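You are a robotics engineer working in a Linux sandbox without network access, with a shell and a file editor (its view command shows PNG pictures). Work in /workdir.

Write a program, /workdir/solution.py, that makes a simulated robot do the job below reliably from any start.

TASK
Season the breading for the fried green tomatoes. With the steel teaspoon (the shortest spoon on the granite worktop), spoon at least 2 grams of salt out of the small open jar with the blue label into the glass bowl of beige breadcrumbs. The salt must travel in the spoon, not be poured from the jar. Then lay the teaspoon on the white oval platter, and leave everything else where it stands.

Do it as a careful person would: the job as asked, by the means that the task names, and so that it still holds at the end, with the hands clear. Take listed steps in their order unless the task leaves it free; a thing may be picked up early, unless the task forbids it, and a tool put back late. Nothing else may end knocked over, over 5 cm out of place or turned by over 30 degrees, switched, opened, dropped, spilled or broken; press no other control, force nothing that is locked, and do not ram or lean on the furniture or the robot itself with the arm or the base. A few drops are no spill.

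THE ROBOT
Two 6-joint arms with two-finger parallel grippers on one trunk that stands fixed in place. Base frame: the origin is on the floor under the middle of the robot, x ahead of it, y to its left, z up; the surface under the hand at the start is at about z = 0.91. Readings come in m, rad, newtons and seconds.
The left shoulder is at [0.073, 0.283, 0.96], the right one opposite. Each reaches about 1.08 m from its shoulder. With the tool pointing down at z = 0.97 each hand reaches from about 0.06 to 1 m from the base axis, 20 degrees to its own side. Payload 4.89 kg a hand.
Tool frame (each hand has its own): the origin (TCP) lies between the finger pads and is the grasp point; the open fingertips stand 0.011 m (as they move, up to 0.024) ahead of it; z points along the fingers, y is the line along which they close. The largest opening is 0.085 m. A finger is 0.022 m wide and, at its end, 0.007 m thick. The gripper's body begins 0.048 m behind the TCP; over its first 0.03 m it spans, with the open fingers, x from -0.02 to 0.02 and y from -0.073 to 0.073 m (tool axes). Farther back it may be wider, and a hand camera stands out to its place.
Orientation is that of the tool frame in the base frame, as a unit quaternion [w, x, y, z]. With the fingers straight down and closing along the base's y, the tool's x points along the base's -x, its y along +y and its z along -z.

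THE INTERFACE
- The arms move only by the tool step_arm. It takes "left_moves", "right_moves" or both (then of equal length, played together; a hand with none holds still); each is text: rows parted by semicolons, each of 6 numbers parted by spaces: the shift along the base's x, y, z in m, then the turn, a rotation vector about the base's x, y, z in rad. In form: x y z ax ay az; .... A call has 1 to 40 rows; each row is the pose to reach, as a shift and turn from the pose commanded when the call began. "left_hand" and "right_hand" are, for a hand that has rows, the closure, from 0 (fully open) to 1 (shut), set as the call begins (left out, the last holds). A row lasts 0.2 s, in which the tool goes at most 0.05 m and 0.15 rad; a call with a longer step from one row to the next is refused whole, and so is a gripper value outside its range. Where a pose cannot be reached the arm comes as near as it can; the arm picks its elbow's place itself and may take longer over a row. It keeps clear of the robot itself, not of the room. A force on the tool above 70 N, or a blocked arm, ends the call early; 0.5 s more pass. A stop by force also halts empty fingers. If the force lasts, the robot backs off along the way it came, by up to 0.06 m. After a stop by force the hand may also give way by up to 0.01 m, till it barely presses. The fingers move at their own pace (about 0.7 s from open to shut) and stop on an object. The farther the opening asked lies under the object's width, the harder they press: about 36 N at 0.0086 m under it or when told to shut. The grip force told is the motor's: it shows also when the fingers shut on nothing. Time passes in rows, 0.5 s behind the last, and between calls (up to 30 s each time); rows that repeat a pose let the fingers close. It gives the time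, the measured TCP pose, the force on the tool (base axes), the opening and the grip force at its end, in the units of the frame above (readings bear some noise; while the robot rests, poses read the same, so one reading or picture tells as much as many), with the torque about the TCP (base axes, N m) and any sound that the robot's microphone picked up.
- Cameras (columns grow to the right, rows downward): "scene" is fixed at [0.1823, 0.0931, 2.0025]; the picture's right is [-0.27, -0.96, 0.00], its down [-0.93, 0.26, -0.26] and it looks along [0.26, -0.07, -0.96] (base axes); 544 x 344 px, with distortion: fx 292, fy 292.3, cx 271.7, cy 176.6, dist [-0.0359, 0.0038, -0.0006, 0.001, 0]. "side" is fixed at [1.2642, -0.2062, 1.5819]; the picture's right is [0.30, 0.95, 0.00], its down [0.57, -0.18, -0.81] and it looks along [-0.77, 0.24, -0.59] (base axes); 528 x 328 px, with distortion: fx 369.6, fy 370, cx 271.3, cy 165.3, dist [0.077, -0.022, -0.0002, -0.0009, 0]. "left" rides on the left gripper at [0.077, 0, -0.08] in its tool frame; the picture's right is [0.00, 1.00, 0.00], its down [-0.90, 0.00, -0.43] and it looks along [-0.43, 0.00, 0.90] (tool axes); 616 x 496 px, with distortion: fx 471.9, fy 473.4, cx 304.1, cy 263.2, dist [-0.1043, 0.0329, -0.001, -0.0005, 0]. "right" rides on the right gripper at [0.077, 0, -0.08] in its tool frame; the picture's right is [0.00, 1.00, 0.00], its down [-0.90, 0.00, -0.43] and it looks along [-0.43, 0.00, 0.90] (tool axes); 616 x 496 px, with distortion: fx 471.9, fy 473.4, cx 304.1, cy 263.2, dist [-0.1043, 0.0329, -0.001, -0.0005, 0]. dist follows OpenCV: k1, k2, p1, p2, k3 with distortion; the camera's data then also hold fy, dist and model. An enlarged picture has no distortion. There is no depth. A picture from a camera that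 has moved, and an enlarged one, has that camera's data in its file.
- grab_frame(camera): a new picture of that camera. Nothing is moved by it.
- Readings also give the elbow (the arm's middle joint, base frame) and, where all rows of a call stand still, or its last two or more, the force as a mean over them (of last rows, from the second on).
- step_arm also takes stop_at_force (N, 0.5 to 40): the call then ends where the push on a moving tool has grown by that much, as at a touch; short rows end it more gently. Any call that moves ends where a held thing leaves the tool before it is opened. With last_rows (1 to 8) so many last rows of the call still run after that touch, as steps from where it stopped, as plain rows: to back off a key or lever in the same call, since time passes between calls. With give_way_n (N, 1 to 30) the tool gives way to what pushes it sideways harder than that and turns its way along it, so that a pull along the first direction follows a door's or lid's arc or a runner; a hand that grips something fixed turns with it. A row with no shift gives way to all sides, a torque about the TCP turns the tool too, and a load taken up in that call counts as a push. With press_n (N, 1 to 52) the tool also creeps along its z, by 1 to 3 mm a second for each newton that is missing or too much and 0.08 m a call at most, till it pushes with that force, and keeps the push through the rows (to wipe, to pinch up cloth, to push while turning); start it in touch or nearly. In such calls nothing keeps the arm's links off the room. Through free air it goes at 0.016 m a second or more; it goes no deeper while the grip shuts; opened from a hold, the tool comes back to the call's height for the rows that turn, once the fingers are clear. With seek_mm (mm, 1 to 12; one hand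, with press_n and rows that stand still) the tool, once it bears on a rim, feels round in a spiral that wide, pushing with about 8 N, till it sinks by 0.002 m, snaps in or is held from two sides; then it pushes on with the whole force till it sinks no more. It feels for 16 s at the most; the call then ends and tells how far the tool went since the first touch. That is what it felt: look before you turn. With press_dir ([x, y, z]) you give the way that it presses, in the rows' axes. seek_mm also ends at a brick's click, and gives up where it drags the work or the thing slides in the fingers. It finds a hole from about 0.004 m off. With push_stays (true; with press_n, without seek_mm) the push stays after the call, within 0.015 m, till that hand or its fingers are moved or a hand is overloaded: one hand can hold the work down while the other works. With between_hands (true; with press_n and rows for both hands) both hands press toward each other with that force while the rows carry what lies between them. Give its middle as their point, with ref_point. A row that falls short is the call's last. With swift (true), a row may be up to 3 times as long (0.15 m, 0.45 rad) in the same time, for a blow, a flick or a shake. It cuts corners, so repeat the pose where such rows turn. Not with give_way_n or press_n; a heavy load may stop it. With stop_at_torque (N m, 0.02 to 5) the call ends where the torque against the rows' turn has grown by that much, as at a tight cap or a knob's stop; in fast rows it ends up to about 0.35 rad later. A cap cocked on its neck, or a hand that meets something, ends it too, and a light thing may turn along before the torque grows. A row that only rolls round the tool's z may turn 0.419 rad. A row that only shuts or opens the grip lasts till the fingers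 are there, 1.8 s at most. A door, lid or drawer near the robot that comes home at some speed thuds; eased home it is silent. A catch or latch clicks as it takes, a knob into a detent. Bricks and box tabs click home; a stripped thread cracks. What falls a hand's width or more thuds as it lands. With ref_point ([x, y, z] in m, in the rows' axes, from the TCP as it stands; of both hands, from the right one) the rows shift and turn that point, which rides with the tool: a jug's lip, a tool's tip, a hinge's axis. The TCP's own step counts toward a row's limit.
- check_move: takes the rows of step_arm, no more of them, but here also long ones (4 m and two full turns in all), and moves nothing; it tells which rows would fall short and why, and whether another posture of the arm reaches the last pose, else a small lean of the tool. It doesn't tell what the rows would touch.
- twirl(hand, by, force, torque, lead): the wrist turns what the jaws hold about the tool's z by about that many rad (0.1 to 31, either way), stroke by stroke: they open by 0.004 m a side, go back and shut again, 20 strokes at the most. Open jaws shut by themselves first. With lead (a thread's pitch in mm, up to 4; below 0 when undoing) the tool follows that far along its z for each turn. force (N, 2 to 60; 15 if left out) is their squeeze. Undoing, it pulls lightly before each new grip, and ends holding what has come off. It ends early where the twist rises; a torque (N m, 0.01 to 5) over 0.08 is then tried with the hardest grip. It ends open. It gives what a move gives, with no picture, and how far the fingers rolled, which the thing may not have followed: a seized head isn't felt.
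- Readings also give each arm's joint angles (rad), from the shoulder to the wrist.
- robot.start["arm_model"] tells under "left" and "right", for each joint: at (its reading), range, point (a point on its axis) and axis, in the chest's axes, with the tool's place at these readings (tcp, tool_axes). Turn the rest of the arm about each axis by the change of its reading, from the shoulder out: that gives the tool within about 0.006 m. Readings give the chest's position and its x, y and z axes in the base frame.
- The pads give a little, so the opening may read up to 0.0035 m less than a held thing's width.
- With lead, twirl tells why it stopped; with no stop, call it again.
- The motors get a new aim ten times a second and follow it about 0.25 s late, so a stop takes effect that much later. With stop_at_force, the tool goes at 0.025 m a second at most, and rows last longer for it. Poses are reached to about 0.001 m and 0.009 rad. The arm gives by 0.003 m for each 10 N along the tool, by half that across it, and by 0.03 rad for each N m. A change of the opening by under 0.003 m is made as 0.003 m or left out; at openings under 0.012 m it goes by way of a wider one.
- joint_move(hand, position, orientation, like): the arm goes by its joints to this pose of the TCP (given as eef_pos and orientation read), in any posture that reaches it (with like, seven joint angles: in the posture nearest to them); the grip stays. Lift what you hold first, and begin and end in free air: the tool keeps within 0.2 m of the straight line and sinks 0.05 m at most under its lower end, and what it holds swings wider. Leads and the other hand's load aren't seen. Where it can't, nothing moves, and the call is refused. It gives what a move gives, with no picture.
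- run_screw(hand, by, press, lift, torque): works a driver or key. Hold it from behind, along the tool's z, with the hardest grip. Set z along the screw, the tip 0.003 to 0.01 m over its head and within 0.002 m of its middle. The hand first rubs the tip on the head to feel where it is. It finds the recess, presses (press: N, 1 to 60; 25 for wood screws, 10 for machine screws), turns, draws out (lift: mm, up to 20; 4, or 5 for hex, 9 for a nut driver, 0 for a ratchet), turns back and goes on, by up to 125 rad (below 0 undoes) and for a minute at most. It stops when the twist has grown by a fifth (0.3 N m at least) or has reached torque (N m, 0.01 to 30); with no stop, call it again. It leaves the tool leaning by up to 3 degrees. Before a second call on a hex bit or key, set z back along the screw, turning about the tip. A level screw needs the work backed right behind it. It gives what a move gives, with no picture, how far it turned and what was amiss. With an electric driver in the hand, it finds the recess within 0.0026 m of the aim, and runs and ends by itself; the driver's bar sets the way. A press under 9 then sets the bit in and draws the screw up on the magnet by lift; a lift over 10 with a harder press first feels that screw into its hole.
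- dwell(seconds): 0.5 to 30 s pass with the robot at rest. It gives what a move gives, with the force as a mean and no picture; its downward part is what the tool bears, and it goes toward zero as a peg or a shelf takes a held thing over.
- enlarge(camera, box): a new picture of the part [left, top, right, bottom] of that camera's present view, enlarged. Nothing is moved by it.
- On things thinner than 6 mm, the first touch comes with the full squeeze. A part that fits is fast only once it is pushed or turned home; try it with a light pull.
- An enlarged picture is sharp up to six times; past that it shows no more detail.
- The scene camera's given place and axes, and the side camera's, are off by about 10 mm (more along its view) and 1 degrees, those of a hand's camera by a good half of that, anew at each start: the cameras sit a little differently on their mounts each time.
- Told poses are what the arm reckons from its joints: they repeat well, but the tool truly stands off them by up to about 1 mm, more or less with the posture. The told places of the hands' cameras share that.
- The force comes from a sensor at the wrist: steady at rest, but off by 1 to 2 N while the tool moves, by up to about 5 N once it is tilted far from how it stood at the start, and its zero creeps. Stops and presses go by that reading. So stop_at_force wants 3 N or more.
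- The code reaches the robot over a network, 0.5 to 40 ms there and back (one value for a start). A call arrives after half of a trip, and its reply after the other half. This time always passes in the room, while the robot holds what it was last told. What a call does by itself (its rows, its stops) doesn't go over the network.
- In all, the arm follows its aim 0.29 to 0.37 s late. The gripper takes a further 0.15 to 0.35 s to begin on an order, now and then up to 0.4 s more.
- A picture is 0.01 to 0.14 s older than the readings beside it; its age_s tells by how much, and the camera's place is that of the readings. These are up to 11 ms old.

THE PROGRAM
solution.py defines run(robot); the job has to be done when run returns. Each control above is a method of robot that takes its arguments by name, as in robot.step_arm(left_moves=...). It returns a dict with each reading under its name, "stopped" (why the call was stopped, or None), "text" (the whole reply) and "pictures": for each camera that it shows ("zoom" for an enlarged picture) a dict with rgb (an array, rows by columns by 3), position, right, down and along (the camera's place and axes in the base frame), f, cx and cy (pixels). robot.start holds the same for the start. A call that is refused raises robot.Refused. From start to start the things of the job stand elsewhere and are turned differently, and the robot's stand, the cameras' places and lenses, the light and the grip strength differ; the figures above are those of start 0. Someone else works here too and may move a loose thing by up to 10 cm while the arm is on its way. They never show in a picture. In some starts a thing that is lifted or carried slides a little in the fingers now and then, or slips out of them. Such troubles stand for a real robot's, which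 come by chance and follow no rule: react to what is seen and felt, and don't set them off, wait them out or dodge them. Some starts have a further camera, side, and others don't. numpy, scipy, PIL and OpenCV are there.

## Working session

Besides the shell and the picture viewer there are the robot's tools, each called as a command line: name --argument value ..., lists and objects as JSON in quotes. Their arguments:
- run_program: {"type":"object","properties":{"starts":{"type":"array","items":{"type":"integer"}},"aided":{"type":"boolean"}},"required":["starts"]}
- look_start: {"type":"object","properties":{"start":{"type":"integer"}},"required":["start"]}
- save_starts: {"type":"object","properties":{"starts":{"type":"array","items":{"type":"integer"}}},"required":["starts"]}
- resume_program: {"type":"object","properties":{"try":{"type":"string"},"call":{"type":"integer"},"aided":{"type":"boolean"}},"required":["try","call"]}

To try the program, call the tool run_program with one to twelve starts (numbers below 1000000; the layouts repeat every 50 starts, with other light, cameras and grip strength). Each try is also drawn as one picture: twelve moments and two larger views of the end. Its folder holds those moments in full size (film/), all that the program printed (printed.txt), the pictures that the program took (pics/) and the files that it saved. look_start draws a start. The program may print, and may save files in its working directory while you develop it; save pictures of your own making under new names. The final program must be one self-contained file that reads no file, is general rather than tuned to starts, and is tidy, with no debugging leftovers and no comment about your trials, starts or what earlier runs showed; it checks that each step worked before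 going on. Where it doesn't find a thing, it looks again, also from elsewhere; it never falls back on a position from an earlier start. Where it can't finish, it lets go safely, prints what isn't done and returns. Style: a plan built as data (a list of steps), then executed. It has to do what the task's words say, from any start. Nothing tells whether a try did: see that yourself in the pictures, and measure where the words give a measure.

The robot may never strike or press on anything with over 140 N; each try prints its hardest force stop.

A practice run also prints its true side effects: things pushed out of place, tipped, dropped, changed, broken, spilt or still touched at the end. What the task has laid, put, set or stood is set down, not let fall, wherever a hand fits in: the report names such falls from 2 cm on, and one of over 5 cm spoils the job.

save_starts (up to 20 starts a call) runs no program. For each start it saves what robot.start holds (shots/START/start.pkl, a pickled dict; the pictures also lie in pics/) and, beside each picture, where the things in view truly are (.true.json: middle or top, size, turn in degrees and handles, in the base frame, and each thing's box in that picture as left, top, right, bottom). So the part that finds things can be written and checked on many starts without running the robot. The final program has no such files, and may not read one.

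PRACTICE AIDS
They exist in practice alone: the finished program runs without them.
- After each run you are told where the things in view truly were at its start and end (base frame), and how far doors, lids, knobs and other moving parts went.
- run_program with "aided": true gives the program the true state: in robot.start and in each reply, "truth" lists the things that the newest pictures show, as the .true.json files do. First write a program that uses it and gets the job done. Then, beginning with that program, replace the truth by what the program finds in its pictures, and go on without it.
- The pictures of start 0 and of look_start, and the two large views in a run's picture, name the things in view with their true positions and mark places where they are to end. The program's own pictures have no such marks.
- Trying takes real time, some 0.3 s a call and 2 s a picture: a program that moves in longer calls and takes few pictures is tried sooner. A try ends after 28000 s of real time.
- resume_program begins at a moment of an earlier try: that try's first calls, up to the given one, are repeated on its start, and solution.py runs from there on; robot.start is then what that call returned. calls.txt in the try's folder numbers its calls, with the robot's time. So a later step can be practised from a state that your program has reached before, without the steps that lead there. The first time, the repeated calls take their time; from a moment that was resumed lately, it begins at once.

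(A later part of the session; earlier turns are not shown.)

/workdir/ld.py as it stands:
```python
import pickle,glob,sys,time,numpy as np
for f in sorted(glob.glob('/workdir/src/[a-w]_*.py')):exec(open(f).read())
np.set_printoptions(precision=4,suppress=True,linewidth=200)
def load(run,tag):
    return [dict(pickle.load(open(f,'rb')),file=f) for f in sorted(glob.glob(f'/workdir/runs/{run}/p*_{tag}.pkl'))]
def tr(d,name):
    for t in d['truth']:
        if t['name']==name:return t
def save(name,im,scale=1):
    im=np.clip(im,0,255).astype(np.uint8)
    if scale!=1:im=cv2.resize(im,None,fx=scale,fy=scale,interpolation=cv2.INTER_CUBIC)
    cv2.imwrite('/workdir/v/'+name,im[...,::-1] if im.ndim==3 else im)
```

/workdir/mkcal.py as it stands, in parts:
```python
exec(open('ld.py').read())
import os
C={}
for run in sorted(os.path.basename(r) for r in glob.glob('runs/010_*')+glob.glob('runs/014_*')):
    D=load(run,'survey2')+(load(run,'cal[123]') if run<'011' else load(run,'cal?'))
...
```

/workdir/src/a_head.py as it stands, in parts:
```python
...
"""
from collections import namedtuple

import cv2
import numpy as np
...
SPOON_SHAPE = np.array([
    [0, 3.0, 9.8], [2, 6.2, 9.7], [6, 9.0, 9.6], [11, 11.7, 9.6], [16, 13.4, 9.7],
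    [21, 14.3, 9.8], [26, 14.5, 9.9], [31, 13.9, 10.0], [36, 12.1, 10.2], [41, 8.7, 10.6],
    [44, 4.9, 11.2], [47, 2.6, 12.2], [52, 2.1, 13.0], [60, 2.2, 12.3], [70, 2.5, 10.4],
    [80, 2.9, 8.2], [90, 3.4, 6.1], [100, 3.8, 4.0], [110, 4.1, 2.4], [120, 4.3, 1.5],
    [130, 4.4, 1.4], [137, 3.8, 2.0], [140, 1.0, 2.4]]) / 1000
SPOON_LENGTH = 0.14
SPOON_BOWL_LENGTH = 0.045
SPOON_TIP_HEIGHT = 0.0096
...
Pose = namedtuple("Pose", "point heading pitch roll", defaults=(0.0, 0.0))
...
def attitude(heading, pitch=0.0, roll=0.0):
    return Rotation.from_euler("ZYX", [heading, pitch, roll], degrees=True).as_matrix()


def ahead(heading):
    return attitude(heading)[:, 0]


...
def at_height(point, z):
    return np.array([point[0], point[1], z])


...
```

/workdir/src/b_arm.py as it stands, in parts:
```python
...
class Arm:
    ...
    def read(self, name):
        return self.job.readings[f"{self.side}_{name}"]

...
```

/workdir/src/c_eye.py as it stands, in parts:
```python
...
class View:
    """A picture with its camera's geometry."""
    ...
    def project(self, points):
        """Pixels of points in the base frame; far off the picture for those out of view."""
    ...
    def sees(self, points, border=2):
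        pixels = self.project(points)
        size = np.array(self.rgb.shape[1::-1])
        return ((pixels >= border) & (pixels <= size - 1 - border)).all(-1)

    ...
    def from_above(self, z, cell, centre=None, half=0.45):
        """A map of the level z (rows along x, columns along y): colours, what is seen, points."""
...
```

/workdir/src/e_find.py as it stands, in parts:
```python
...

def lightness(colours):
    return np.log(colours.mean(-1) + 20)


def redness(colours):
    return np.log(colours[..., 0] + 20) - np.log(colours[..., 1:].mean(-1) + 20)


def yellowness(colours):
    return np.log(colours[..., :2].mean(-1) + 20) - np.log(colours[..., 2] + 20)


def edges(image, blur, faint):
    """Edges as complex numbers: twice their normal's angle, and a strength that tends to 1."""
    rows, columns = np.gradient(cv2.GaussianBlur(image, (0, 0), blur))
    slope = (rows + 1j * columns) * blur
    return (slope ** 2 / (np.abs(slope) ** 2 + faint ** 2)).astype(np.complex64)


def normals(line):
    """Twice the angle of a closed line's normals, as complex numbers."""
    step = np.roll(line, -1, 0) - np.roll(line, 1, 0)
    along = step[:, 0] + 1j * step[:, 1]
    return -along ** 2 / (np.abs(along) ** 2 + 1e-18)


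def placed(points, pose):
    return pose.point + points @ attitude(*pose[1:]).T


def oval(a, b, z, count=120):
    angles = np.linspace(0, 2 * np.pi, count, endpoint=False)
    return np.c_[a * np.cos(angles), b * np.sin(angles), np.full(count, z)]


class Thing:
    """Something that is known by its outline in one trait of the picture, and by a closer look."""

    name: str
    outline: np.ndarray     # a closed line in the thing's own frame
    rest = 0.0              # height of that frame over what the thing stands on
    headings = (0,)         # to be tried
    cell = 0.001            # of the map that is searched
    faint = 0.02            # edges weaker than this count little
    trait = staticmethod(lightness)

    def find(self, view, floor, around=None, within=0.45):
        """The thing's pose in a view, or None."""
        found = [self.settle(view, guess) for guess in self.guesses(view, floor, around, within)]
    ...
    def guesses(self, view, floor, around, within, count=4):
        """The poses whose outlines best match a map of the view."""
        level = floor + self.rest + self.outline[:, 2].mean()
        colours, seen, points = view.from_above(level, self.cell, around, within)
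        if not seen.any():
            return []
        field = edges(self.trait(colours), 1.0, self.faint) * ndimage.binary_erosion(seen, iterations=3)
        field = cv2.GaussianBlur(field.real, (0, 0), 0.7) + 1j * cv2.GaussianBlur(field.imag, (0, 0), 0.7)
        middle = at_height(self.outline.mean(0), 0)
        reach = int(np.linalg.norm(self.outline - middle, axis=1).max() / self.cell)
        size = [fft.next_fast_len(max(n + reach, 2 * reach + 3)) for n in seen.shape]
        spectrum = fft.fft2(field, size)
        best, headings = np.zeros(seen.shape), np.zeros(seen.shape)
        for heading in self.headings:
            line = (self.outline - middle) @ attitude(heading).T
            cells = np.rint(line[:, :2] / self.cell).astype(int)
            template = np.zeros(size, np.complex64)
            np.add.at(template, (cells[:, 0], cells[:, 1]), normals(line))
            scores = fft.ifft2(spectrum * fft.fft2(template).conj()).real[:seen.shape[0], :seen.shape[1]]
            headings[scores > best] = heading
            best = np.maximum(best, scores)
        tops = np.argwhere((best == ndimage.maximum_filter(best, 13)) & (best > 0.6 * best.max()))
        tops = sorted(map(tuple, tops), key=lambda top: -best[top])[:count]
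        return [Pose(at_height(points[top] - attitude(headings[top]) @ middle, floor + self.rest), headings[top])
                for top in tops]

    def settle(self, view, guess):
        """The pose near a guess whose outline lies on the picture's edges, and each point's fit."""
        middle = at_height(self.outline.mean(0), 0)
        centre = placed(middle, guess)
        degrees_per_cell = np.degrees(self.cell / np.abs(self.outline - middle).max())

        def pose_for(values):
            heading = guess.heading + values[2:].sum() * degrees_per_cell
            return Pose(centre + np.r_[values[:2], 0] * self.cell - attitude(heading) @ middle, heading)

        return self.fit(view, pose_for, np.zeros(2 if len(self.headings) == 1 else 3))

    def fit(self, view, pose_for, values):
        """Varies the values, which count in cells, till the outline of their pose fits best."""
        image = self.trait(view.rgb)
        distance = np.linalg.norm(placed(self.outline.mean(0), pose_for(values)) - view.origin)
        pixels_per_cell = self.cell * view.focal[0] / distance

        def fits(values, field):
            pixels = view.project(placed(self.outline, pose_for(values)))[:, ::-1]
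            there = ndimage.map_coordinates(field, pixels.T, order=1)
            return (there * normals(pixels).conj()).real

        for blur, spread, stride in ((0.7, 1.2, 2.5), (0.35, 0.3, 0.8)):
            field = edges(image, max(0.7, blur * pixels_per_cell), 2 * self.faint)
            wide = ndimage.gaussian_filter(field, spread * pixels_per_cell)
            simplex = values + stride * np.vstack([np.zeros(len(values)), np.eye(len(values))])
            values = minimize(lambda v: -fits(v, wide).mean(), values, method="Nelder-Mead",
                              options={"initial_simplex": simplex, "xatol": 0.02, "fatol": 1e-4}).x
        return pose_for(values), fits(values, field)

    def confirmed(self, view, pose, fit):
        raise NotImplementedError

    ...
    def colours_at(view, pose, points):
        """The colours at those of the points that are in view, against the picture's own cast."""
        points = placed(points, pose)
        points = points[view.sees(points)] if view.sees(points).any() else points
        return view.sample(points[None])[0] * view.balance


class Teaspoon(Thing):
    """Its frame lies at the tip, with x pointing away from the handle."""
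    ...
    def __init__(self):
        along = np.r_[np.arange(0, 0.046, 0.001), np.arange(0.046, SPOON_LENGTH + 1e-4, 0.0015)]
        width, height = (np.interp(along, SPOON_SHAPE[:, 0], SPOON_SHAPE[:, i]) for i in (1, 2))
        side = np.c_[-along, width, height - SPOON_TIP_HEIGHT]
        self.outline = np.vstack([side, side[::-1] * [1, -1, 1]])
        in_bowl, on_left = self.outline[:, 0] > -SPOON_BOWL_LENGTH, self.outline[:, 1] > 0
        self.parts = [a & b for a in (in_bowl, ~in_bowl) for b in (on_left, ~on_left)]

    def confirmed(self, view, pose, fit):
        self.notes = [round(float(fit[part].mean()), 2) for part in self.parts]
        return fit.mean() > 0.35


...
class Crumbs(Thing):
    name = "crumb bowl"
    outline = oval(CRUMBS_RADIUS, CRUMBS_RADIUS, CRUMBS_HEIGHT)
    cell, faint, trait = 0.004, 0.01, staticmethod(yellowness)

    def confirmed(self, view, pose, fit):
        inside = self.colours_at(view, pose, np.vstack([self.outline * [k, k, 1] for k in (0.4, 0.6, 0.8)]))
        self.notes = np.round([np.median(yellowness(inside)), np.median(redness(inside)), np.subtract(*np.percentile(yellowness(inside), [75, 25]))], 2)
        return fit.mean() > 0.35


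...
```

View /workdir/v/a.png

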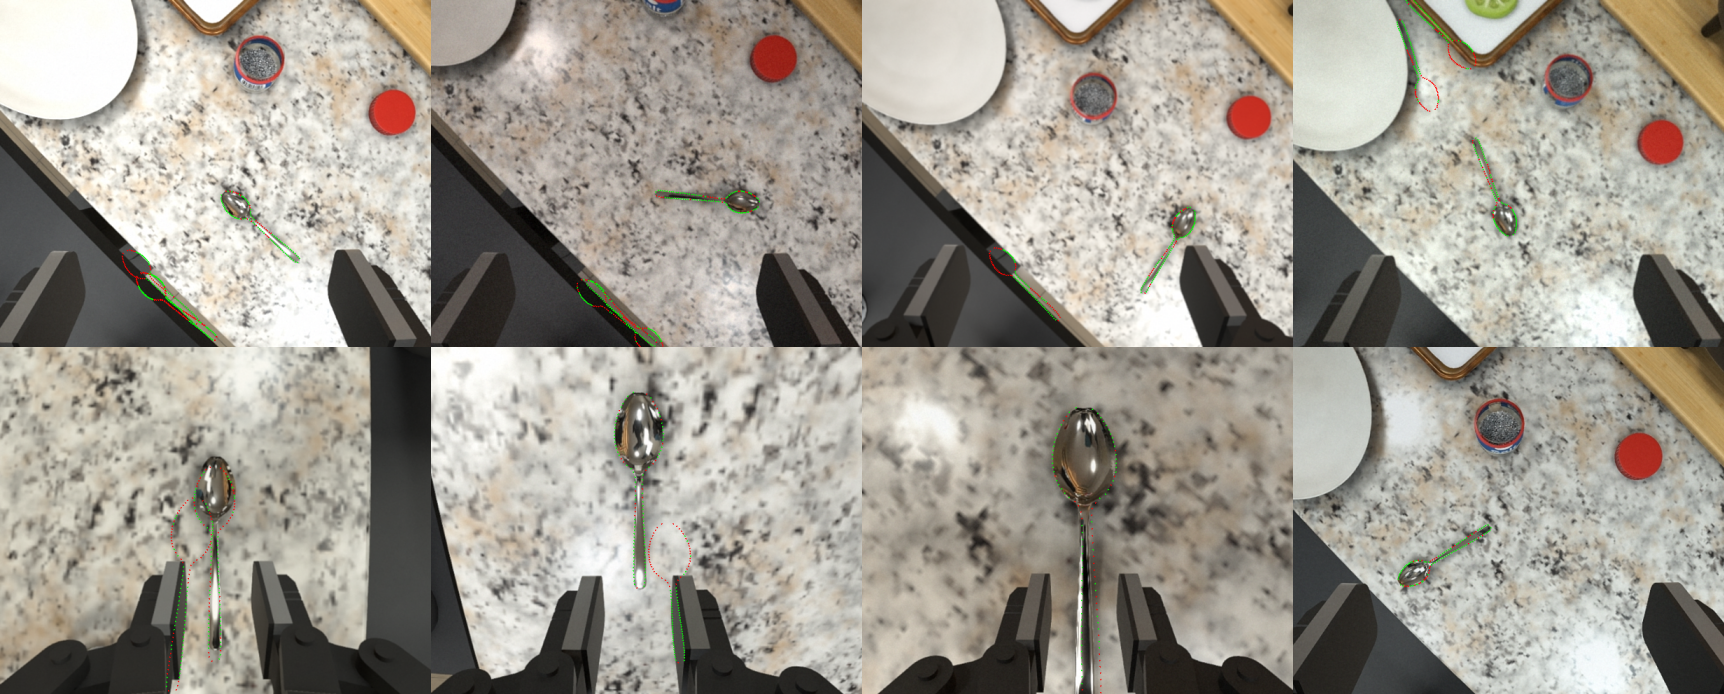

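```bash
cd /workdir && python3 - <<'E'
s=open('src/e_find.py').read()
s=s.replace('''            template = np.zeros(size, np.complex64)
            np.add.at(template, (cells[:, 0], cells[:, 1]), normals(line))
            scores = fft.ifft2(spectrum * fft.fft2(template).conj()).real[:seen.shape[0], :seen.shape[1]]
            headings''','''            scores = np.inf
            for part in self.parts:
                template = np.zeros(size, np.complex64)
                np.add.at(template, (cells[part, 0], cells[part, 1]), normals(line)[part] / len(cells[part]))
                scores = np.minimum(scores, fft.ifft2(spectrum * fft.fft2(template).conj()).real)
            scores = scores[:seen.shape[0], :seen.shape[1]]
            headings''')
s=s.replace('''    rest = 0.0   ''','''    parts = (slice(None),)  # of that line, which have to match each
    rest = 0.0   ''')
s=s.replace('''        self.parts = [a & b for a in (in_bowl, ~in_bowl) for b in (on_left, ~on_left)]
''','''        self.parts = [in_bowl, ~in_bowl]
        self.quarters = [a & b for a in self.parts for b in (on_left, ~on_left)]
''').replace("for part in self.parts]\n        return fit.mean() > 0.35","for part in self.quarters]\n        return fit.mean() > 0.35")
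s=s.replace('''        for blur, spread, stride in ((0.7, 1.2, 2.5), (0.35, 0.3, 0.8)):
            field = edges(image, max(0.7, blur * pixels_per_cell), 2 * self.faint)
            wide = ndimage.gaussian_filter(field, spread * pixels_per_cell)
            simplex = values + stride * np.vstack([np.zeros(len(values)), np.eye(len(values))])
            values = minimize(lambda v: -fits(v, wide).mean(), values, method="Nelder-Mead",
                              options={"initial_simplex": simplex, "xatol": 0.02, "fatol": 1e-4}).x
        return pose_for(values), fits(values, field)
''','''        def climb(values, field):
            simplex = values + 0.8 * np.vstack([np.zeros(len(values)), np.eye(len(values))])
            return minimize(lambda v: -fits(v, field).mean(), values, method="Nelder-Mead",
                            options={"initial_simplex": simplex, "xatol": 0.03, "fatol": 2e-4})

        field = edges(image, max(0.7, BLUR * pixels_per_cell), FAINT * self.faint)
        wide, narrow = (ndimage.gaussian_filter(field, cells * pixels_per_cell) for cells in (1.0, NARROW))
        trials = sorted(map(np.array, product(*grid)), key=lambda v: -fits(v, wide).mean())
        values = min((climb(trial, narrow) for trial in trials[:4]), key=lambda top: top.fun).x
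        return pose_for(values), fits(values, field)
''')
s=s.replace('''    def fit(self, view, pose_for, values):
        """Varies the values, which count in cells, till the outline of their pose fits best."""''','''    def fit(self, view, pose_for, grid):
        """Varies some values, counted in cells, from a grid on till their pose's outline fits best."""''')
s=s.replace("pose_for(values)) - view.origin)","pose_for(np.mean(grid, 1))) - view.origin)")
s=s.replace("np.r_[values[:2], 0] * self.cell - attitude(heading) @ middle","attitude(heading) @ (np.r_[values[:2], 0] * self.cell - middle)")
s=s.replace("return self.fit(view, pose_for, np.zeros(2 if len(self.headings) == 1 else 3))","return self.fit(view, pose_for, [range(-4, 5, 2)] * (2 if len(self.headings) == 1 else 3))")
s=s.replace("def lightness","import os\nBLUR=float(os.environ.get('BLUR',0.35));FAINT=float(os.environ.get('FAINT',2));NARROW=float(os.environ.get('NARROW',0.3))\ndef lightness",1)
open('src/e_find.py','w').write(s)
s=open('src/a_head.py').read()
s=s.replace("from collections import namedtuple\n","from collections import namedtuple\nfrom itertools import product\n")
open('src/a_head.py','w').write(s)
E
cat > t10.py <<'E'
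exec(open('ld.py').read())
from multiprocessing import Pool
C=pickle.load(open('cal.pkl','rb'));T=Teaspoon()
def one(a):
    run,tag=a;out=[]
    for d in load(run,tag):
        v=View(d['pic'],C[run][0]);t=tr(d,T.name);true=[];false=[]
        P=Pose(at_height(t['centre'],0.9196)+0.07*ahead(t['yaw']),t['yaw']);vis=v.sees(placed(T.outline,P)).mean()
        for g in T.guesses(v,0.91,None,0.45):
            p,fit=T.settle(v,g);T.confirmed(v,p,fit)
            e=attitude(t['yaw'])[:2,:2].T@(p.point-0.07*ahead(p.heading)-t['centre'])[:2]*1000
            r=(round(fit.mean(),2),T.notes,e.round(1),round((p.heading-t['yaw']+180)%360-180,1))
            (true if np.hypot(*e)<5 and abs(r[3])<8 else false).append(r)
        out.append((run[9:],d['tag'],vis,max(true,key=lambda r:r[0]) if true else None,false))
    return out
jobs=[(run,tag) for tag in sys.argv[1:] for run in C]
t0=time.time()
with Pool(2) as P:R=sum(P.map(one,jobs),[])
for run,tag,vis,t,f in R:
    if vis>0.9 and (t is None or t[0]<0.45 or abs(t[3])>1.5 or np.abs(t[2]).max()>1.6):print('weak',run,tag,round(vis,2),t)
    for r in f:
        if r[0]>0.36:print('   false',run,tag,round(vis,2),r)
G=[t for _,_,vis,t,_ in R if t and vis>0.9]
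print(len(G),'score',np.percentile([t[0] for t in G],[0,10,50]),'rms',np.sqrt(np.mean([np.r_[t[2],t[3]]**2 for t in G],0)),'mean',np.mean([np.r_[t[2],t[3]] for t in G],0),time.time()-t0)
E
python3 t10.py 'survey?' 'cal?' above near jar
```

```text
   false 1 survey0 0.0 (np.float64(0.58), [0.55, 0.48, 0.56, 0.7], array([-463.1,  183.8]), np.float64(-149.4))
   false 1 survey0 0.0 (np.float64(0.55), [0.58, 0.29, 0.63, 0.64], array([-510. ,  165.1]), np.float64(-150.6))
   false 1 survey0 0.0 (np.float64(0.52), [0.45, 0.41, 0.52, 0.66], array([-431. ,  197.3]), np.float64(14.4))
   false 1 survey0 0.0 (np.float64(0.53), [0.54, 0.51, 0.56, 0.5], array([-400.8,  209.7]), np.float64(-149.0))
   false 1 survey1 0.0 (np.float64(0.48), [0.34, 0.63, 0.48, 0.49], array([-403.4,  -64.1]), np.float64(13.5))
   false 1 survey1 0.0 (np.float64(0.53), [0.56, 0.38, 0.61, 0.52], array([-314.8,  -27.8]), np.float64(-148.9))
   false 1 survey1 0.0 (np.float64(0.51), [0.52, 0.32, 0.59, 0.56], array([-304.5,  -22.9]), np.float64(-148.6))
   false 1 survey1 0.0 (np.float64(0.46), [0.44, 0.35, 0.59, 0.43], array([-385.2,  -53.9]), np.float64(14.1))
   false 1 survey2 1.0 (np.float64(0.43), [0.43, 0.44, 0.0, 0.87], array([261.4, 208. ]), np.float64(-162.8))
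   false 1 survey2 1.0 (np.float64(0.44), [0.25, 0.45, 0.47, 0.55], array([-222.7,    7. ]), np.float64(-143.8))
   false 13 survey0 0.0 (np.float64(0.58), [0.52, 0.44, 0.58, 0.7], array([-309.5, -507.4]), np.float64(-69.3))
   false 13 survey0 0.0 (np.float64(0.58), [0.48, 0.48, 0.67, 0.65], array([-323.8, -443.4]), np.float64(94.8))
   false 13 survey0 0.0 (np.float64(0.59), [0.45, 0.48, 0.7, 0.67], array([-327.7, -427.3]), np.float64(93.9))
   false 13 survey0 0.0 (np.float64(0.61), [0.49, 0.48, 0.67, 0.71], array([-318.9, -466.6]), np.float64(-69.6))
   false 13 survey1 0.0 (np.float64(0.53), [0.27, 0.47, 0.5, 0.78], array([ -79.8, -369.9]), np.float64(-77.4))
   false 13 survey1 0.0 (np.float64(0.46), [0.18, 0.45, 0.48, 0.63], array([ -76.3, -409.9]), np.float64(-70.8))
   false 13 survey1 0.0 (np.float64(0.46), [0.49, 0.14, 0.46, 0.67], array([ -55.1, -499.3]), np.float64(98.3))
weak 13 survey2 1.0 None
   false 13 survey2 1.0 (np.float64(0.41), [0.17, 0.49, 0.53, 0.4], array([-5.8,  0.1]), np.float64(-0.4))
   false 4 survey0 0.0 (np.float64(0.6), [0.45, 0.53, 0.72, 0.64], array([560.4, 127.9]), np.float64(-137.7))
   false 4 survey0 0.0 (np.float64(0.6), [0.51, 0.44, 0.67, 0.68], array([587.1, 160.3]), np.float64(59.2))
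   false 4 survey0 0.0 (np.float64(0.54), [0.47, 0.47, 0.62, 0.55], array([488.4,  40.8]), np.float64(58.5))
   false 4 survey0 0.0 (np.float64(0.57), [0.5, 0.51, 0.62, 0.61], array([514.9,  72.5]), np.float64(58.7))
   false 4 survey1 0.0 (np.float64(0.52), [0.55, 0.35, 0.44, 0.7], array([354.2, 280.5]), np.float64(53.4))
   false 4 survey1 0.0 (np.float64(0.48), [0.34, 0.42, 0.55, 0.57], array([308.5, 219.6]), np.float64(62.1))
   false 4 survey1 0.0 (np.float64(0.5), [0.44, 0.32, 0.59, 0.56], array([318.8, 234.7]), np.float64(58.7))
   false 4 survey1 0.0 (np.float64(0.47), [0.35, 0.58, 0.55, 0.4], array([415.9, 351.6]), np.float64(-135.2))
   false 11 survey0 0.32 (np.float64(0.55), [0.33, 0.56, 0.55, 0.7], array([-395.5,  190.9]), np.float64(-14.1))
   false 11 survey0 0.32 (np.float64(0.5), [0.41, 0.4, 0.57, 0.55], array([-320.7,  179.3]), np.float64(-178.9))
   false 11 survey0 0.32 (np.float64(0.46), [0.4, 0.27, 0.62, 0.48], array([-247.1,  175.4]), np.float64(-178.1))
   false 11 survey0 0.32 (np.float64(0.5), [0.52, 0.33, 0.61, 0.51], array([-300.7,  179.3]), np.float64(179.4))
   false 11 survey1 0.0 (np.float64(0.57), [0.54, 0.47, 0.86, 0.37], array([-328.1,  431.4]), np.float64(-2.6))
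   false 11 survey1 0.0 (np.float64(0.52), [0.48, 0.5, 0.67, 0.39], array([-234.3,  421.6]), np.float64(170.0))
   false 11 survey1 0.0 (np.float64(0.57), [0.49, 0.2, 0.79, 0.66], array([-333.9,  437.1]), np.float64(176.7))
   false 11 survey1 0.0 (np.float64(0.6), [0.48, 0.39, 0.8, 0.64], array([-349.8,  438.4]), np.float64(176.7))
   false 11 survey2 1.0 (np.float64(0.37), [0.35, 0.15, 0.34, 0.55], array([118. , 335.7]), np.float64(-179.4))
   false 12 survey0 0.0 (np.float64(0.58), [0.44, 0.5, 0.69, 0.62], array([-270.3,  338.3]), np.float64(150.0))
   false 12 survey0 0.0 (np.float64(0.56), [0.43, 0.53, 0.55, 0.68], array([-365.8,  409. ]), np.float64(-45.0))
   false 12 survey0 0.0 (np.float64(0.45), [0.35, 0.47, 0.71, 0.24], array([-346.1,  387.5]), np.float64(-39.0))
   false 12 survey0 0.0 (np.float64(0.54), [0.46, 0.39, 0.71, 0.53], array([-250.6,  320.5]), np.float64(150.0))
   false 12 survey1 0.0 (np.float64(0.54), [0.49, 0.45, 0.83, 0.35], array([-64.1, 485.7]), np.float64(-36.3))
   false 12 survey1 0.0 (np.float64(0.56), [0.37, 0.25, 0.65, 0.81], array([-131.7,  545.1]), np.float64(-39.4))
   false 12 survey1 0.0 (np.float64(0.48), [0.5, 0.31, 0.55, 0.51], array([-174.9,  576.4]), np.float64(147.4))
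   false 12 survey1 0.0 (np.float64(0.6), [0.5, 0.43, 0.64, 0.77], array([-66.5, 492.6]), np.float64(146.0))
   false 12 survey2 1.0 (np.float64(0.4), [0.66, 0.14, -0.0, 0.8], array([-297.3,   -6.1]), np.float64(-33.2))
   false 16 survey0 0.0 (np.float64(0.53), [0.34, 0.56, 0.51, 0.67], array([-114.6,  568.4]), np.float64(-81.1))
   false 16 survey0 0.0 (np.float64(0.49), [0.44, 0.37, 0.59, 0.5], array([-84.2, 470. ]), np.float64(115.1))
   false 16 survey0 0.0 (np.float64(0.5), [0.39, 0.43, 0.55, 0.59], array([-65.5, 404.1]), np.float64(117.9))
   false 16 survey0 0.0 (np.float64(0.51), [0.34, 0.43, 0.83, 0.36], array([-115.7,  555.5]), np.float64(-74.4))
   false 16 survey1 0.0 (np.float64(0.66), [0.38, 0.5, 0.74, 0.88], array([137.1, 604.1]), np.float64(-73.8))
   false 16 survey1 0.0 (np.float64(0.56), [0.46, 0.5, 0.8, 0.43], array([159.4, 510.1]), np.float64(102.3))
   false 16 survey1 0.0 (np.float64(0.61), [0.48, 0.44, 0.79, 0.65], array([132.4, 618.2]), np.float64(109.4))
   false 16 survey1 0.0 (np.float64(0.53), [0.55, 0.47, 0.56, 0.54], array([175.9, 467. ]), np.float64(-70.5))
   false 16 survey2 1.0 (np.float64(0.39), [0.52, 0.22, 0.79, 0.03], array([ 117.9, -165.8]), np.float64(103.7))
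   false 19 survey0 0.0 (np.float64(0.59), [0.53, 0.51, 0.73, 0.55], array([ 376.8, -155. ]), np.float64(1.6))
   false 19 survey0 0.0 (np.float64(0.59), [0.43, 0.56, 0.59, 0.74], array([ 497.7, -164.5]), np.float64(167.7))
   false 19 survey0 0.0 (np.float64(0.55), [0.48, 0.44, 0.61, 0.62], array([ 473.7, -165.1]), np.float64(167.3))
   false 19 survey0 0.0 (np.float64(0.58), [0.54, 0.44, 0.73, 0.55], array([ 402.1, -156.1]), np.float64(2.4))
   false 19 survey1 0.0 (np.float64(0.5), [0.47, 0.34, 0.6, 0.52], array([ 428.8, -408.6]), np.float64(-0.7))
   false 19 survey1 0.0 (np.float64(0.6), [0.47, 0.32, 0.66, 0.82], array([ 396.4, -407.6]), np.float64(172.9))
   false 19 survey1 0.0 (np.float64(0.53), [0.6, 0.08, 0.67, 0.66], array([ 279.9, -393.2]), np.float64(174.0))
   false 19 survey1 0.0 (np.float64(0.59), [0.42, 0.52, 0.71, 0.62], array([ 296.4, -399.9]), np.float64(4.1))
   false 19 survey2 1.0 (np.float64(0.41), [0.47, 0.3, 0.44, 0.42], array([ 12.6, 156.2]), np.float64(0.4))
   false 2 survey0 0.0 (np.float64(0.55), [0.5, 0.5, 0.65, 0.51], array([230.4, 405.3]), np.float64(80.9))
   false 2 survey0 0.0 (np.float64(0.51), [0.46, 0.47, 0.36, 0.74], array([233.6, 433.1]), np.float64(76.3))
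   false 2 survey0 0.0 (np.float64(0.45), [0.37, 0.49, 0.64, 0.29], array([251.7, 501. ]), np.float64(-107.8))
   false 2 survey0 0.0 (np.float64(0.5), [0.42, 0.53, 0.73, 0.28], array([258.3, 521.6]), np.float64(-108.2))
   false 2 survey1 0.0 (np.float64(0.51), [0.47, 0.35, 0.46, 0.7], array([482.9, 404.2]), np.float64(72.7))
   false 2 survey1 0.0 (np.float64(0.52), [0.58, 0.25, 0.59, 0.6], array([441.7, 263. ]), np.float64(-107.4))
   false 2 survey1 0.0 (np.float64(0.6), [0.5, 0.35, 0.63, 0.81], array([479.1, 372.1]), np.float64(-109.0))
   false 2 survey1 0.0 (np.float64(0.51), [0.46, 0.41, 0.61, 0.51], array([502.7, 457.6]), np.float64(77.7))
   false 2 survey2 1.0 (np.float64(0.39), [0.56, 0.05, 0.58, 0.31], array([-97.3, 257.7]), np.float64(79.2))
   false 2 survey2 1.0 (np.float64(0.39), [0.41, 0.19, 0.92, -0.01], array([  -7.4, -150. ]), np.float64(-116.4))
   false 20 survey0 0.65 (np.float64(0.5), [0.48, 0.17, 0.76, 0.49], array([355.4,  75.5]), np.float64(-139.6))
   false 20 survey0 0.65 (np.float64(0.43), [0.12, 0.52, 0.29, 0.73], array([285.2,  14.2]), np.float64(41.5))
   false 20 survey0 0.65 (np.float64(0.55), [0.22, 0.46, 0.63, 0.75], array([379.2,  95.9]), np.float64(41.3))
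   false 20 survey0 0.65 (np.float64(0.46), [0.26, 0.11, 0.64, 0.66], array([305. ,  27.5]), np.float64(-140.0))
   false 20 survey1 0.0 (np.float64(0.55), [0.42, 0.42, 0.54, 0.75], array([ 468.5, -155.2]), np.float64(-133.5))
   false 20 survey1 0.0 (np.float64(0.53), [0.44, 0.39, 0.71, 0.53], array([ 513.6, -115.8]), np.float64(36.4))
   false 20 survey1 0.0 (np.float64(0.57), [0.28, 0.39, 0.59, 0.87], array([589.9, -57.8]), np.float64(-139.8))
   false 20 survey1 0.0 (np.float64(0.53), [0.18, 0.47, 0.61, 0.75], array([637.4, -16.4]), np.float64(-140.5))
   false 20 survey2 1.0 (np.float64(0.37), [0.38, 0.19, 0.25, 0.61], array([ 196.8, -324.4]), np.float64(46.8))
   false 25 survey0 0.0 (np.float64(0.4), [0.16, 0.41, 0.5, 0.46], array([370.5, 333.9]), np.float64(59.2))
   false 25 survey0 0.0 (np.float64(0.5), [0.26, 0.49, 0.52, 0.66], array([347.6, 302.6]), np.float64(58.2))
   false 25 survey0 0.0 (np.float64(0.42), [0.15, 0.38, 0.42, 0.64], array([387.8, 363.8]), np.float64(57.2))
   false 25 survey0 0.0 (np.float64(0.41), [0.54, 0.17, 0.77, 0.12], array([167.7, 537.3]), np.float64(36.3))
   false 25 survey1 0.0 (np.float64(0.64), [0.45, 0.54, 0.68, 0.8], array([582.2, 201.8]), np.float64(-124.3))
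   false 25 survey1 0.0 (np.float64(0.56), [0.46, 0.58, 0.8, 0.37], array([526.3, 126.2]), np.float64(52.6))
   false 25 survey1 0.0 (np.float64(0.55), [0.47, 0.47, 0.34, 0.86], array([585.6, 215.8]), np.float64(54.7))
   false 25 survey1 0.0 (np.float64(0.59), [0.39, 0.32, 0.85, 0.67], array([587.7, 209.4]), np.float64(58.6))
   false 25 survey2 1.0 (np.float64(0.37), [0.42, 0.39, 0.57, 0.14], array([ -14.5, -252. ]), np.float64(55.8))
   false 7 survey0 0.0 (np.float64(0.54), [0.49, 0.4, 0.48, 0.72], array([-322.6,  389.8]), np.float64(140.5))
   false 7 survey0 0.0 (np.float64(0.53), [0.49, 0.45, 0.53, 0.6], array([-296.9,  376.6]), np.float64(145.9))
   false 7 survey0 0.0 (np.float64(0.55), [0.47, 0.42, 0.56, 0.68], array([-349.1,  420. ]), np.float64(-48.3))
   false 7 survey0 0.0 (np.float64(0.53), [0.48, 0.28, 0.52, 0.73], array([-278.7,  350.7]), np.float64(140.6))
   false 7 survey1 0.0 (np.float64(0.57), [0.41, 0.29, 0.83, 0.6], array([-223.7,  641.8]), np.float64(140.9))
   false 7 survey1 0.0 (np.float64(0.57), [0.53, 0.42, 0.86, 0.42], array([-180.2,  596.6]), np.float64(-40.3))
   false 7 survey1 0.0 (np.float64(0.5), [0.34, 0.61, 0.44, 0.58], array([-110.8,  536. ]), np.float64(138.6))
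   false 7 survey1 0.0 (np.float64(0.57), [0.49, 0.39, 0.47, 0.84], array([-177.7,  594.7]), np.float64(137.5))
   false 7 survey2 1.0 (np.float64(0.4), [0.49, 0.25, 0.44, 0.41], array([-102.2, -169.5]), np.float64(144.1))
   false 1 cal0 1.0 (np.float64(0.37), [0.21, 0.32, 0.62, 0.27], array([-104.3,  266. ]), np.float64(18.9))
   false 1 cal0 1.0 (np.float64(0.45), [0.36, 0.41, 0.45, 0.55], array([-226.7,    4.4]), np.float64(-141.9))
   false 1 cal0 1.0 (np.float64(0.44), [0.42, 0.44, 0.02, 0.87], array([259.9, 207.6]), np.float64(-162.8))
   false 4 cal0 1.0 (np.float64(0.37), [0.37, 0.18, 0.29, 0.59], array([ 249.3, -156.1]), np.float64(56.1))
   false 4 cal2 1.0 (np.float64(0.39), [0.25, 0.35, 0.63, 0.27], array([-9.7, -3.8]), np.float64(-0.5))
weak 11 cal1 1.0 (np.float64(0.41), [0.39, 0.75, 0.06, 0.53], array([-0.2,  4.4]), np.float64(-4.5))
weak 16 cal2 1.0 (np.float64(0.4), [0.44, 0.25, 0.38, 0.49], array([0.9, 2.4]), np.float64(1.9))
   false 2 cal1 1.0 (np.float64(0.4), [0.08, 0.25, 0.66, 0.48], array([-121.1,  149.8]), np.float64(-94.2))
weak 2 cal2 1.0 None
   false 2 cal2 1.0 (np.float64(0.39), [0.35, 0.03, 0.22, 0.85], array([   6.5, -154.6]), np.float64(-83.3))
   false 25 cal2 1.0 (np.float64(0.39), [0.36, 0.34, 0.84, -0.0], array([  -9.7, -144. ]), np.float64(85.9))
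weak 7 cal2 1.0 (np.float64(0.59), [0.62, 0.84, 0.41, 0.56], array([ 2. , -0.3]), np.float64(0.2))
   false 19 above 1.0 (np.float64(0.38), [0.34, 0.36, 0.41, 0.4], array([-140.4,   48.7]), np.float64(-9.1))
   false 11 near 0.97 (np.float64(0.46), [0.41, 0.34, 0.3, 0.72], array([-5.5,  1. ]), np.float64(0.2))
   false 19 near 1.0 (np.float64(0.4), [0.23, 0.35, 0.44, 0.5], array([-7.3, 14.9]), np.float64(-12.2))
   false 16 jar 0.0 (np.float64(0.45), [0.07, 0.37, 0.65, 0.56], array([  3.7, 187. ]), np.float64(97.8))
   false 16 jar 0.0 (np.float64(0.4), [0.07, 0.76, 0.27, 0.52], array([  5. , 184.2]), np.float64(93.9))
   false 19 jar 0.0 (np.float64(0.46), [0.6, 0.19, 0.46, 0.54], array([ 115.2, -110.3]), np.float64(-32.4))
   false 19 jar 0.0 (np.float64(0.49), [0.18, 0.39, 0.66, 0.6], array([  92.5, -152. ]), np.float64(-15.5))
   false 2 jar 0.0 (np.float64(0.41), [0.63, 0.15, 0.25, 0.6], array([ 80.6, 170.6]), np.float64(47.3))
   false 2 jar 0.0 (np.float64(0.41), [-0.03, 0.72, 0.32, 0.59], array([118.2, 141.9]), np.float64(58.7))
   false 2 jar 0.0 (np.float64(0.4), [-0.03, 0.65, 0.32, 0.6], array([119. , 143.3]), np.float64(58.8))
   false 20 jar 0.58 (np.float64(0.43), [0.06, 0.42, 0.63, 0.52], array([ 132.4, -131.8]), np.float64(30.9))
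   false 20 jar 0.58 (np.float64(0.4), [0.6, 0.07, 0.47, 0.43], array([110.8, -89.7]), np.float64(14.0))
   false 25 jar 0.0 (np.float64(0.48), [0.7, -0.02, 0.58, 0.57], array([153.3,  67.9]), np.float64(30.9))
   false 25 jar 0.0 (np.float64(0.41), [0.08, 0.55, 0.39, 0.57], array([185.7,  32.1]), np.float64(44.1))
   false 7 jar 0.0 (np.float64(0.38), [0.4, -0.0, 0.69, 0.35], array([-138.7,  313.3]), np.float64(45.6))
   false 7 jar 0.0 (np.float64(0.4), [0.41, 0.03, 0.83, 0.22], array([-120.4,  331.5]), np.float64(47.7))
60 score [0.4   0.509 0.575] rms [0.5632 0.8999 0.7827] mean [-0.075  0.165  0.11 ] 78.45226740837097
```

```bash
cd /workdir && python3 - <<'E'
s=open('src/e_find.py').read()
s=s.replace('''        in_bowl, on_left = self.outline[:, 0] > -SPOON_BOWL_LENGTH, self.outline[:, 1] > 0
        self.parts = [in_bowl, ~in_bowl]
        self.quarters = [a & b for a in self.parts for b in (on_left, ~on_left)]
''','''        in_bowl, across = self.outline[:, 0] > -SPOON_BOWL_LENGTH, normals(self.outline).real > -0.4
        self.parts = [in_bowl & across, in_bowl & ~across, ~in_bowl]
''').replace("self.quarters","self.parts")
s=s.replace('''        along = np.r_[np.arange(0, 0.046, 0.001), np.arange(0.046, SPOON_LENGTH + 1e-4, 0.0015)]
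        width, height = (np.interp(along, SPOON_SHAPE[:, 0], SPOON_SHAPE[:, i]) for i in (1, 2))
        side = np.c_[-along, width, height - SPOON_TIP_HEIGHT]
''','''        run = np.r_[0, np.cumsum(np.linalg.norm(np.diff(SPOON_SHAPE[:, :2], axis=0), axis=1))]
        marks = np.r_[np.arange(0, 0.056, 0.001), np.arange(0.056, run[-1], 0.0015)]
        along, width, height = (np.interp(marks, run, column) for column in SPOON_SHAPE.T)
        side = np.c_[-along, width, height - SPOON_TIP_HEIGHT]
''')
open('src/e_find.py','w').write(s)
s=open('t10.py').read()
i=s.index('for run,tag,vis,t,f in R:')
s=s[:i]+'''F=sorted([(min(r[1]),float(r[0]),r[1],run,tag,r[2].tolist()) for run,tag,vis,t,f in R for r in f if r[0]>0.33 and np.hypot(*r[2])>25],reverse=True)
print('false',*F[:6],sep='\\n')
W=sorted([(min(t[1]),float(t[0]),t[1],run,tag,t[2].tolist(),float(t[3])) if t else (0,0,run,tag,[(float(r[0]),r[2].tolist()) for r in f if np.hypot(*r[2])<25]) for run,tag,vis,t,f in R if vis>0.9])
print('weak',*W[:7],sep='\\n')
'''+s[s.index('G=[t for'):]
open('t10.py','w').write(s)
E
python3 t10.py 'survey?' 'cal?' above near jar
```

```text
false
(0.4, 0.43, [0.4, 0.45, 0.42], '25', 'survey1', [489.6, 80.0])
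(0.4, 0.42, [0.44, 0.44, 0.4], '20', 'survey1', [456.7, -157.1])
(0.39, 0.44, [0.39, 0.44, 0.46], '11', 'survey1', [-177.3, 409.6])
(0.38, 0.45, [0.38, 0.4, 0.49], '19', 'jar', [114.5, -109.9])
(0.37, 0.4, [0.37, 0.46, 0.38], '7', 'survey1', [-80.4, 494.9])
(0.36, 0.45, [0.36, 0.41, 0.5], '2', 'survey1', [432.0, 258.2])
weak
(0.33, 0.46, [0.7, 0.57, 0.33], '11', 'cal1', [0.1, 1.1], -0.4)
(0.37, 0.46, [0.37, 0.5, 0.46], '13', 'survey2', [-0.6, 0.6], 0.2)
(0.37, 0.47, [0.37, 0.52, 0.47], '13', 'cal0', [-0.6, 0.6], 0.2)
(0.4, 0.47, [0.72, 0.47, 0.4], '11', 'cal2', [-0.0, 1.2], -0.4)
(0.4, 0.51, [0.67, 0.62, 0.4], '25', 'cal0', [-0.2, 0.8], -0.3)
(0.4, 0.55, [0.77, 0.4, 0.55], '16', 'near', [-0.8, -1.0], 0.7)
(0.42, 0.51, [0.59, 0.65, 0.42], '1', 'survey2', [-1.1, -0.2], -0.1)
61 score [0.46 0.51 0.57] rms [0.5653 0.6379 0.4523] mean [-0.0607  0.0361  0.177 ] 83.98274326324463
```

```bash
cd /workdir && python3 - <<'E'
s=open('src/e_find.py').read()
s=s.replace('''for part in self.parts]
        return fit.mean() > 0.35''','''for part in self.parts]
        steel = self.colours_at(view, pose, self.outline * [1, 0.5, 1])
        halo = self.outline + np.sign(self.outline) * [0, 0.004, 0]
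        around = self.colours_at(view, pose, halo)
        self.notes += [round(float(np.percentile(np.hypot(yellowness(c), redness(c)), 70)), 2) for c in (steel, around)]
        return fit.mean() > 0.35''')
open('src/e_find.py','w').write(s)
s=open('ld.py').read()
s+='''
def balance(run):
    m=np.median([np.median(np.log(np.asarray(d['pic']['rgb'],float)[::4,::4]+20).reshape(-1,3)@(np.eye(3)-1/3),0) for d in load(run,'survey?')],0)
    return np.exp(-m)
'''
open('ld.py','w').write(s)
s=open('t10.py').read()
s=s.replace("t=tr(d,T.name);","v.balance=balance(run);t=tr(d,T.name);").replace("min(r[1])","min(r[1][:3])").replace("min(t[1])","min(t[1][:3])").replace("F[:6]","F[:14]").replace("W[:7]","W[:1]")
s+="print('true colours',np.percentile([t[1][3:] for t in G],[50,90,100],axis=0).T)\n"
open('t10.py','w').write(s)
E
cat > t11.py <<'E'
exec(open('ld.py').read())
C=pickle.load(open('cal.pkl','rb'))
T={'jar':Jar,'crumbs':Crumbs,'platter':Platter}[sys.argv[1]]();G=[];F=[]
for run in C:
  b=balance(run)
  for tag in sys.argv[3:]:
    for d in load(run,tag):
        v=View(d['pic'],C[run][0]*int(sys.argv[2]));v.balance=b;t=tr(d,T.name);true=[]
        vis=v.sees(placed(T.outline,Pose(at_height(t['centre'],0.91),t['yaw']))).mean()
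        for g in T.guesses(v,0.91,None,0.45):
            p,fit=T.settle(v,g);T.confirmed(v,p,fit);e=(p.point-t['centre'])[:2]*1000
            r=(round(float(fit.mean()),2),np.array(T.notes).tolist(),e.round(1).tolist(),run[9:],d['tag'],round(float(vis),2))
            (true if np.hypot(*e)<25 else F).append(r)
        if vis>0.6:G.append(max(true) if true else (0,None,None,run[9:],d['tag'],float(vis)))
print('false',*sorted(F,reverse=True)[:int(5)],sep='\n');print('weak',*sorted(G,key=lambda r:r[0])[:4],sep='\n')
G=[g for g in G if g[0]]
print(len(G),'score',np.percentile([g[0] for g in G],[10,50]),'notes',np.percentile([g[1] for g in G],[0,50,100],axis=0).T.tolist())
for tag in sorted({g[4] for g in G}):
    e=np.array([g[2] for g in G if g[4]==tag]);print(tag,len(e),'mean',e.mean(0).round(1),'sd',e.std(0).round(1),end=' | ')
print()
E
python3 t10.py 'survey?' cal1 above jar & (python3 t11.py jar 1 'survey?' 'cal?' jar overjarfull > o1.txt; python3 t11.py crumbs 1 'survey?' overbowlfull > o2.txt;python3 t11.py platter 1 'survey?' overplatterfull laid > o3.txt); wait; cat o1.txt o2.txt o3.txt
```

```text
false
(0.4, 0.43, [0.4, 0.45, 0.42, 0.12, 0.67], '25', 'survey1', [489.6, 80.0])
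(0.4, 0.42, [0.44, 0.44, 0.4, 0.21, 0.75], '20', 'survey1', [456.7, -157.1])
(0.39, 0.44, [0.39, 0.44, 0.46, 0.19, 0.75], '11', 'survey1', [-177.3, 409.6])
(0.38, 0.45, [0.38, 0.4, 0.49, 0.09, 0.08], '19', 'jar', [114.5, -109.9])
(0.37, 0.4, [0.37, 0.46, 0.38, 0.26, 0.84], '7', 'survey1', [-80.4, 494.9])
(0.36, 0.45, [0.36, 0.41, 0.5, 0.11, 0.84], '2', 'survey1', [432.0, 258.2])
(0.36, 0.42, [0.36, 0.43, 0.44, 0.22, 0.88], '12', 'survey1', [-57.7, 472.5])
(0.36, 0.4, [0.37, 0.51, 0.36, 0.14, 0.2], '11', 'survey1', [-127.0, 591.2])
(0.36, 0.37, [0.36, 0.39, 0.37, 0.67, 0.18], '13', 'survey0', [-495.6, -493.9])
(0.35, 0.44, [0.35, 0.46, 0.45, 0.11, 0.68], '16', 'survey1', [169.9, 453.1])
(0.35, 0.42, [0.35, 0.52, 0.39, 0.31, 0.23], '4', 'survey0', [629.4, -147.0])
(0.35, 0.41, [0.38, 0.35, 0.45, 0.19, 0.24], '19', 'survey1', [225.9, -638.5])
(0.35, 0.39, [0.35, 0.44, 0.39, 0.21, 0.23], '4', 'survey0', [595.0, -137.7])
(0.34, 0.5, [0.37, 0.34, 0.63, 0.1, 0.38], '2', 'survey1', [467.9, 293.9])
weak
(0.33, 0.46, [0.7, 0.57, 0.33, 0.12, 0.02], '11', 'cal1', [0.1, 1.1], -0.4)
29 score [0.46  0.508 0.57 ] rms [0.533  0.6547 0.4825] mean [-0.0552  0.0034  0.1897] 102.18628454208374
true colours [[0.12 0.14 0.27]
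 [0.03 0.05 0.06]]
false
(0.61, [0.68, 1.25], [117.2, -129.0], '12', 'survey2', 1.0)
(0.61, [0.67, 1.23], [73.3, -160.8], '19', 'survey2', 1.0)
(0.61, [0.57, 1.23], [125.2, -160.7], '2', 'survey2', 1.0)
(0.59, [0.57, 1.21], [25.8, -163.0], '7', 'survey2', 0.11)
(0.56, [0.55, 1.2], [91.1, -144.7], '13', 'cal0', 1.0)
weak
(0.2, [0.01, 0.01], [-1.0, 0.2], '1', 'cal1', 0.78)
(0.31, [-0.01, -0.02], [0.6, 1.5], '4', 'survey1', 1.0)
(0.33, [0.67, -0.02], [-1.2, -0.4], '13', 'cal1', 0.65)
(0.38, [0.14, 0.01], [-1.1, -0.5], '20', 'cal2', 1.0)
39 score [0.388 0.77 ] notes [[-0.01, 0.77, 0.98], [-0.05, -0.03, 0.08]]
cal0 5 mean [-0.7 -0.2] sd [0.4 0.5] | cal1 5 mean [-0.8 -0.3] sd [0.4 0.5] | cal2 6 mean [-0.7 -0.1] sd [0.5 0.8] | jar 7 mean [-0.4 -0.3] sd [0.3 0.6] | overjarfull 1 mean [-0.5 -0.4] sd [0. 0.] | survey0 4 mean [-0.1  0.4] sd [1.1 1.2] | survey1 1 mean [0.6 1.5] sd [0. 0.] | survey2 10 mean [-0.7  0. ] sd [0.5 0.7] | 
false
(0.41, [0.18, 0.07, 0.53], [-171.2, 15.8], '12', 'survey1', 1.0)
(0.41, [0.18, 0.07, 0.52], [-172.0, 16.8], '19', 'survey1', 1.0)
(0.41, [0.17, 0.07, 0.51], [-172.7, 17.1], '2', 'survey1', 1.0)
(0.41, [0.03, -0.01, 0.3], [-165.8, 86.2], '20', 'survey1', 1.0)
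(0.4, [0.22, 0.09, 0.59], [-177.7, 16.5], '1', 'survey0', 1.0)
weak
(0, None, None, '12', 'survey1', 1.0)
(0, None, None, '19', 'survey1', 1.0)
(0, None, None, '2', 'survey1', 1.0)
(0.2, [0.18, 0.13, 0.01], [3.4, 13.8], '20', 'survey1', 1.0)
9 score [0.2  0.23] notes [[0.17, 0.18, 0.19], [0.1, 0.13, 0.14], [0.01, 0.01, 0.06]]
overbowlfull 1 mean [ 1.8 14.3] sd [0. 0.] | survey0 3 mean [ 7.5 -2. ] sd [ 0.2 12.8] | survey1 5 mean [-4.6  0.4] sd [ 6.8 11.7] | 
false
(0.51, [0.086, 5.243, 0.063], [512.1, -49.4], '2', 'survey1', 0.13)
(0.5, [0.183, 4.856, 0.058], [578.7, -116.8], '11', 'survey1', 0.02)
(0.5, [0.091, 5.22, 0.08], [511.3, -51.3], '19', 'survey1', 0.1)
(0.5, [0.077, 5.37, 0.069], [514.2, -45.8], '16', 'survey1', 0.03)
(0.48, [0.081, 5.278, 0.077], [504.7, -52.0], '12', 'survey1', 0.12)
weak
(0.77, [-0.006, 5.42, 0.01], [-0.9, 0.6], '1', 'survey1', 1.0)
(0.77, [-0.004, 5.397, 0.01], [0.0, -2.1], '12', 'survey0', 1.0)
(0.77, [-0.001, 5.334, 0.004], [-0.9, 0.5], '2', 'survey0', 1.0)
(0.8, [-0.004, 5.514, 0.006], [-1.0, 0.9], '19', 'survey0', 1.0)
11 score [0.77 0.83] notes [[-0.006, -0.003, 0.003], [5.297, 5.365, 5.514], [0.004, 0.008, 0.011]]
survey0 8 mean [-0.5 -0.3] sd [0.4 1. ] | survey1 3 mean [-0.6  0.3] sd [0.4 0.5] | 
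```

```bash
cd /workdir && cat > t9.py <<'E'
exec(open('ld.py').read())
C=pickle.load(open('cal.pkl','rb'));ims=[];V=[]
for run,tag in[('010_start13','overbowlfull'),('010_start13','survey0'),('014_start19','survey1'),('014_start7','survey1'),('014_start20','survey1'),('014_start25','survey1'),('014_start2','survey1'),('010_start1','survey0')]:
    d=load(run,tag)[0];v=View(d['pic'],C[run][0]);c=at_height(tr(d,'crumb bowl')['centre'],0.91);V.append((v,c))
    m,seen,_=v.from_above(0.94,0.001,c,0.13);im=np.zeros((260,260,3));im[:m.shape[0],:m.shape[1]]=m;y=yellowness(im)
    ims.append(np.vstack([im,np.repeat((y[...,None]*400+60),3,2)]))
save('a.png',np.hstack(ims),0.8)
Fs=[ndimage.gaussian_filter(edges(yellowness(v.rgb),1.5,0.02),1.0) for v,c in V]
def sc(r,z,dx,dy):
    s=[]
    for (v,c),f in zip(V,Fs):
        px=v.project(c+[dx,dy,0]+oval(r,r,z))[:,::-1];s.append((ndimage.map_coordinates(f,px.T,order=1)*normals(px).conj()).real.mean())
    return np.array(s)
b=max(((sc(r,z,0,0).mean(),r,z) for r in np.arange(0.05,0.085,0.002) for z in np.arange(0.01,0.06,0.003)))
print(b);x=minimize(lambda x:-sc(*x/1000).mean(),[b[1]*1000,b[2]*1000,0.5,0.5],method='Powell').x;print(x,sc(*x/1000))
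E
python3 t9.py
```

```text
(np.float64(0.5080292845505697), np.float64(0.08200000000000003), np.float64(0.031000000000000007))
[83.1011 28.7476  0.5783  0.3639] [0.4393 0.4367 0.547  0.6029 0.6653 0.6208 0.5434 0.3666]
```

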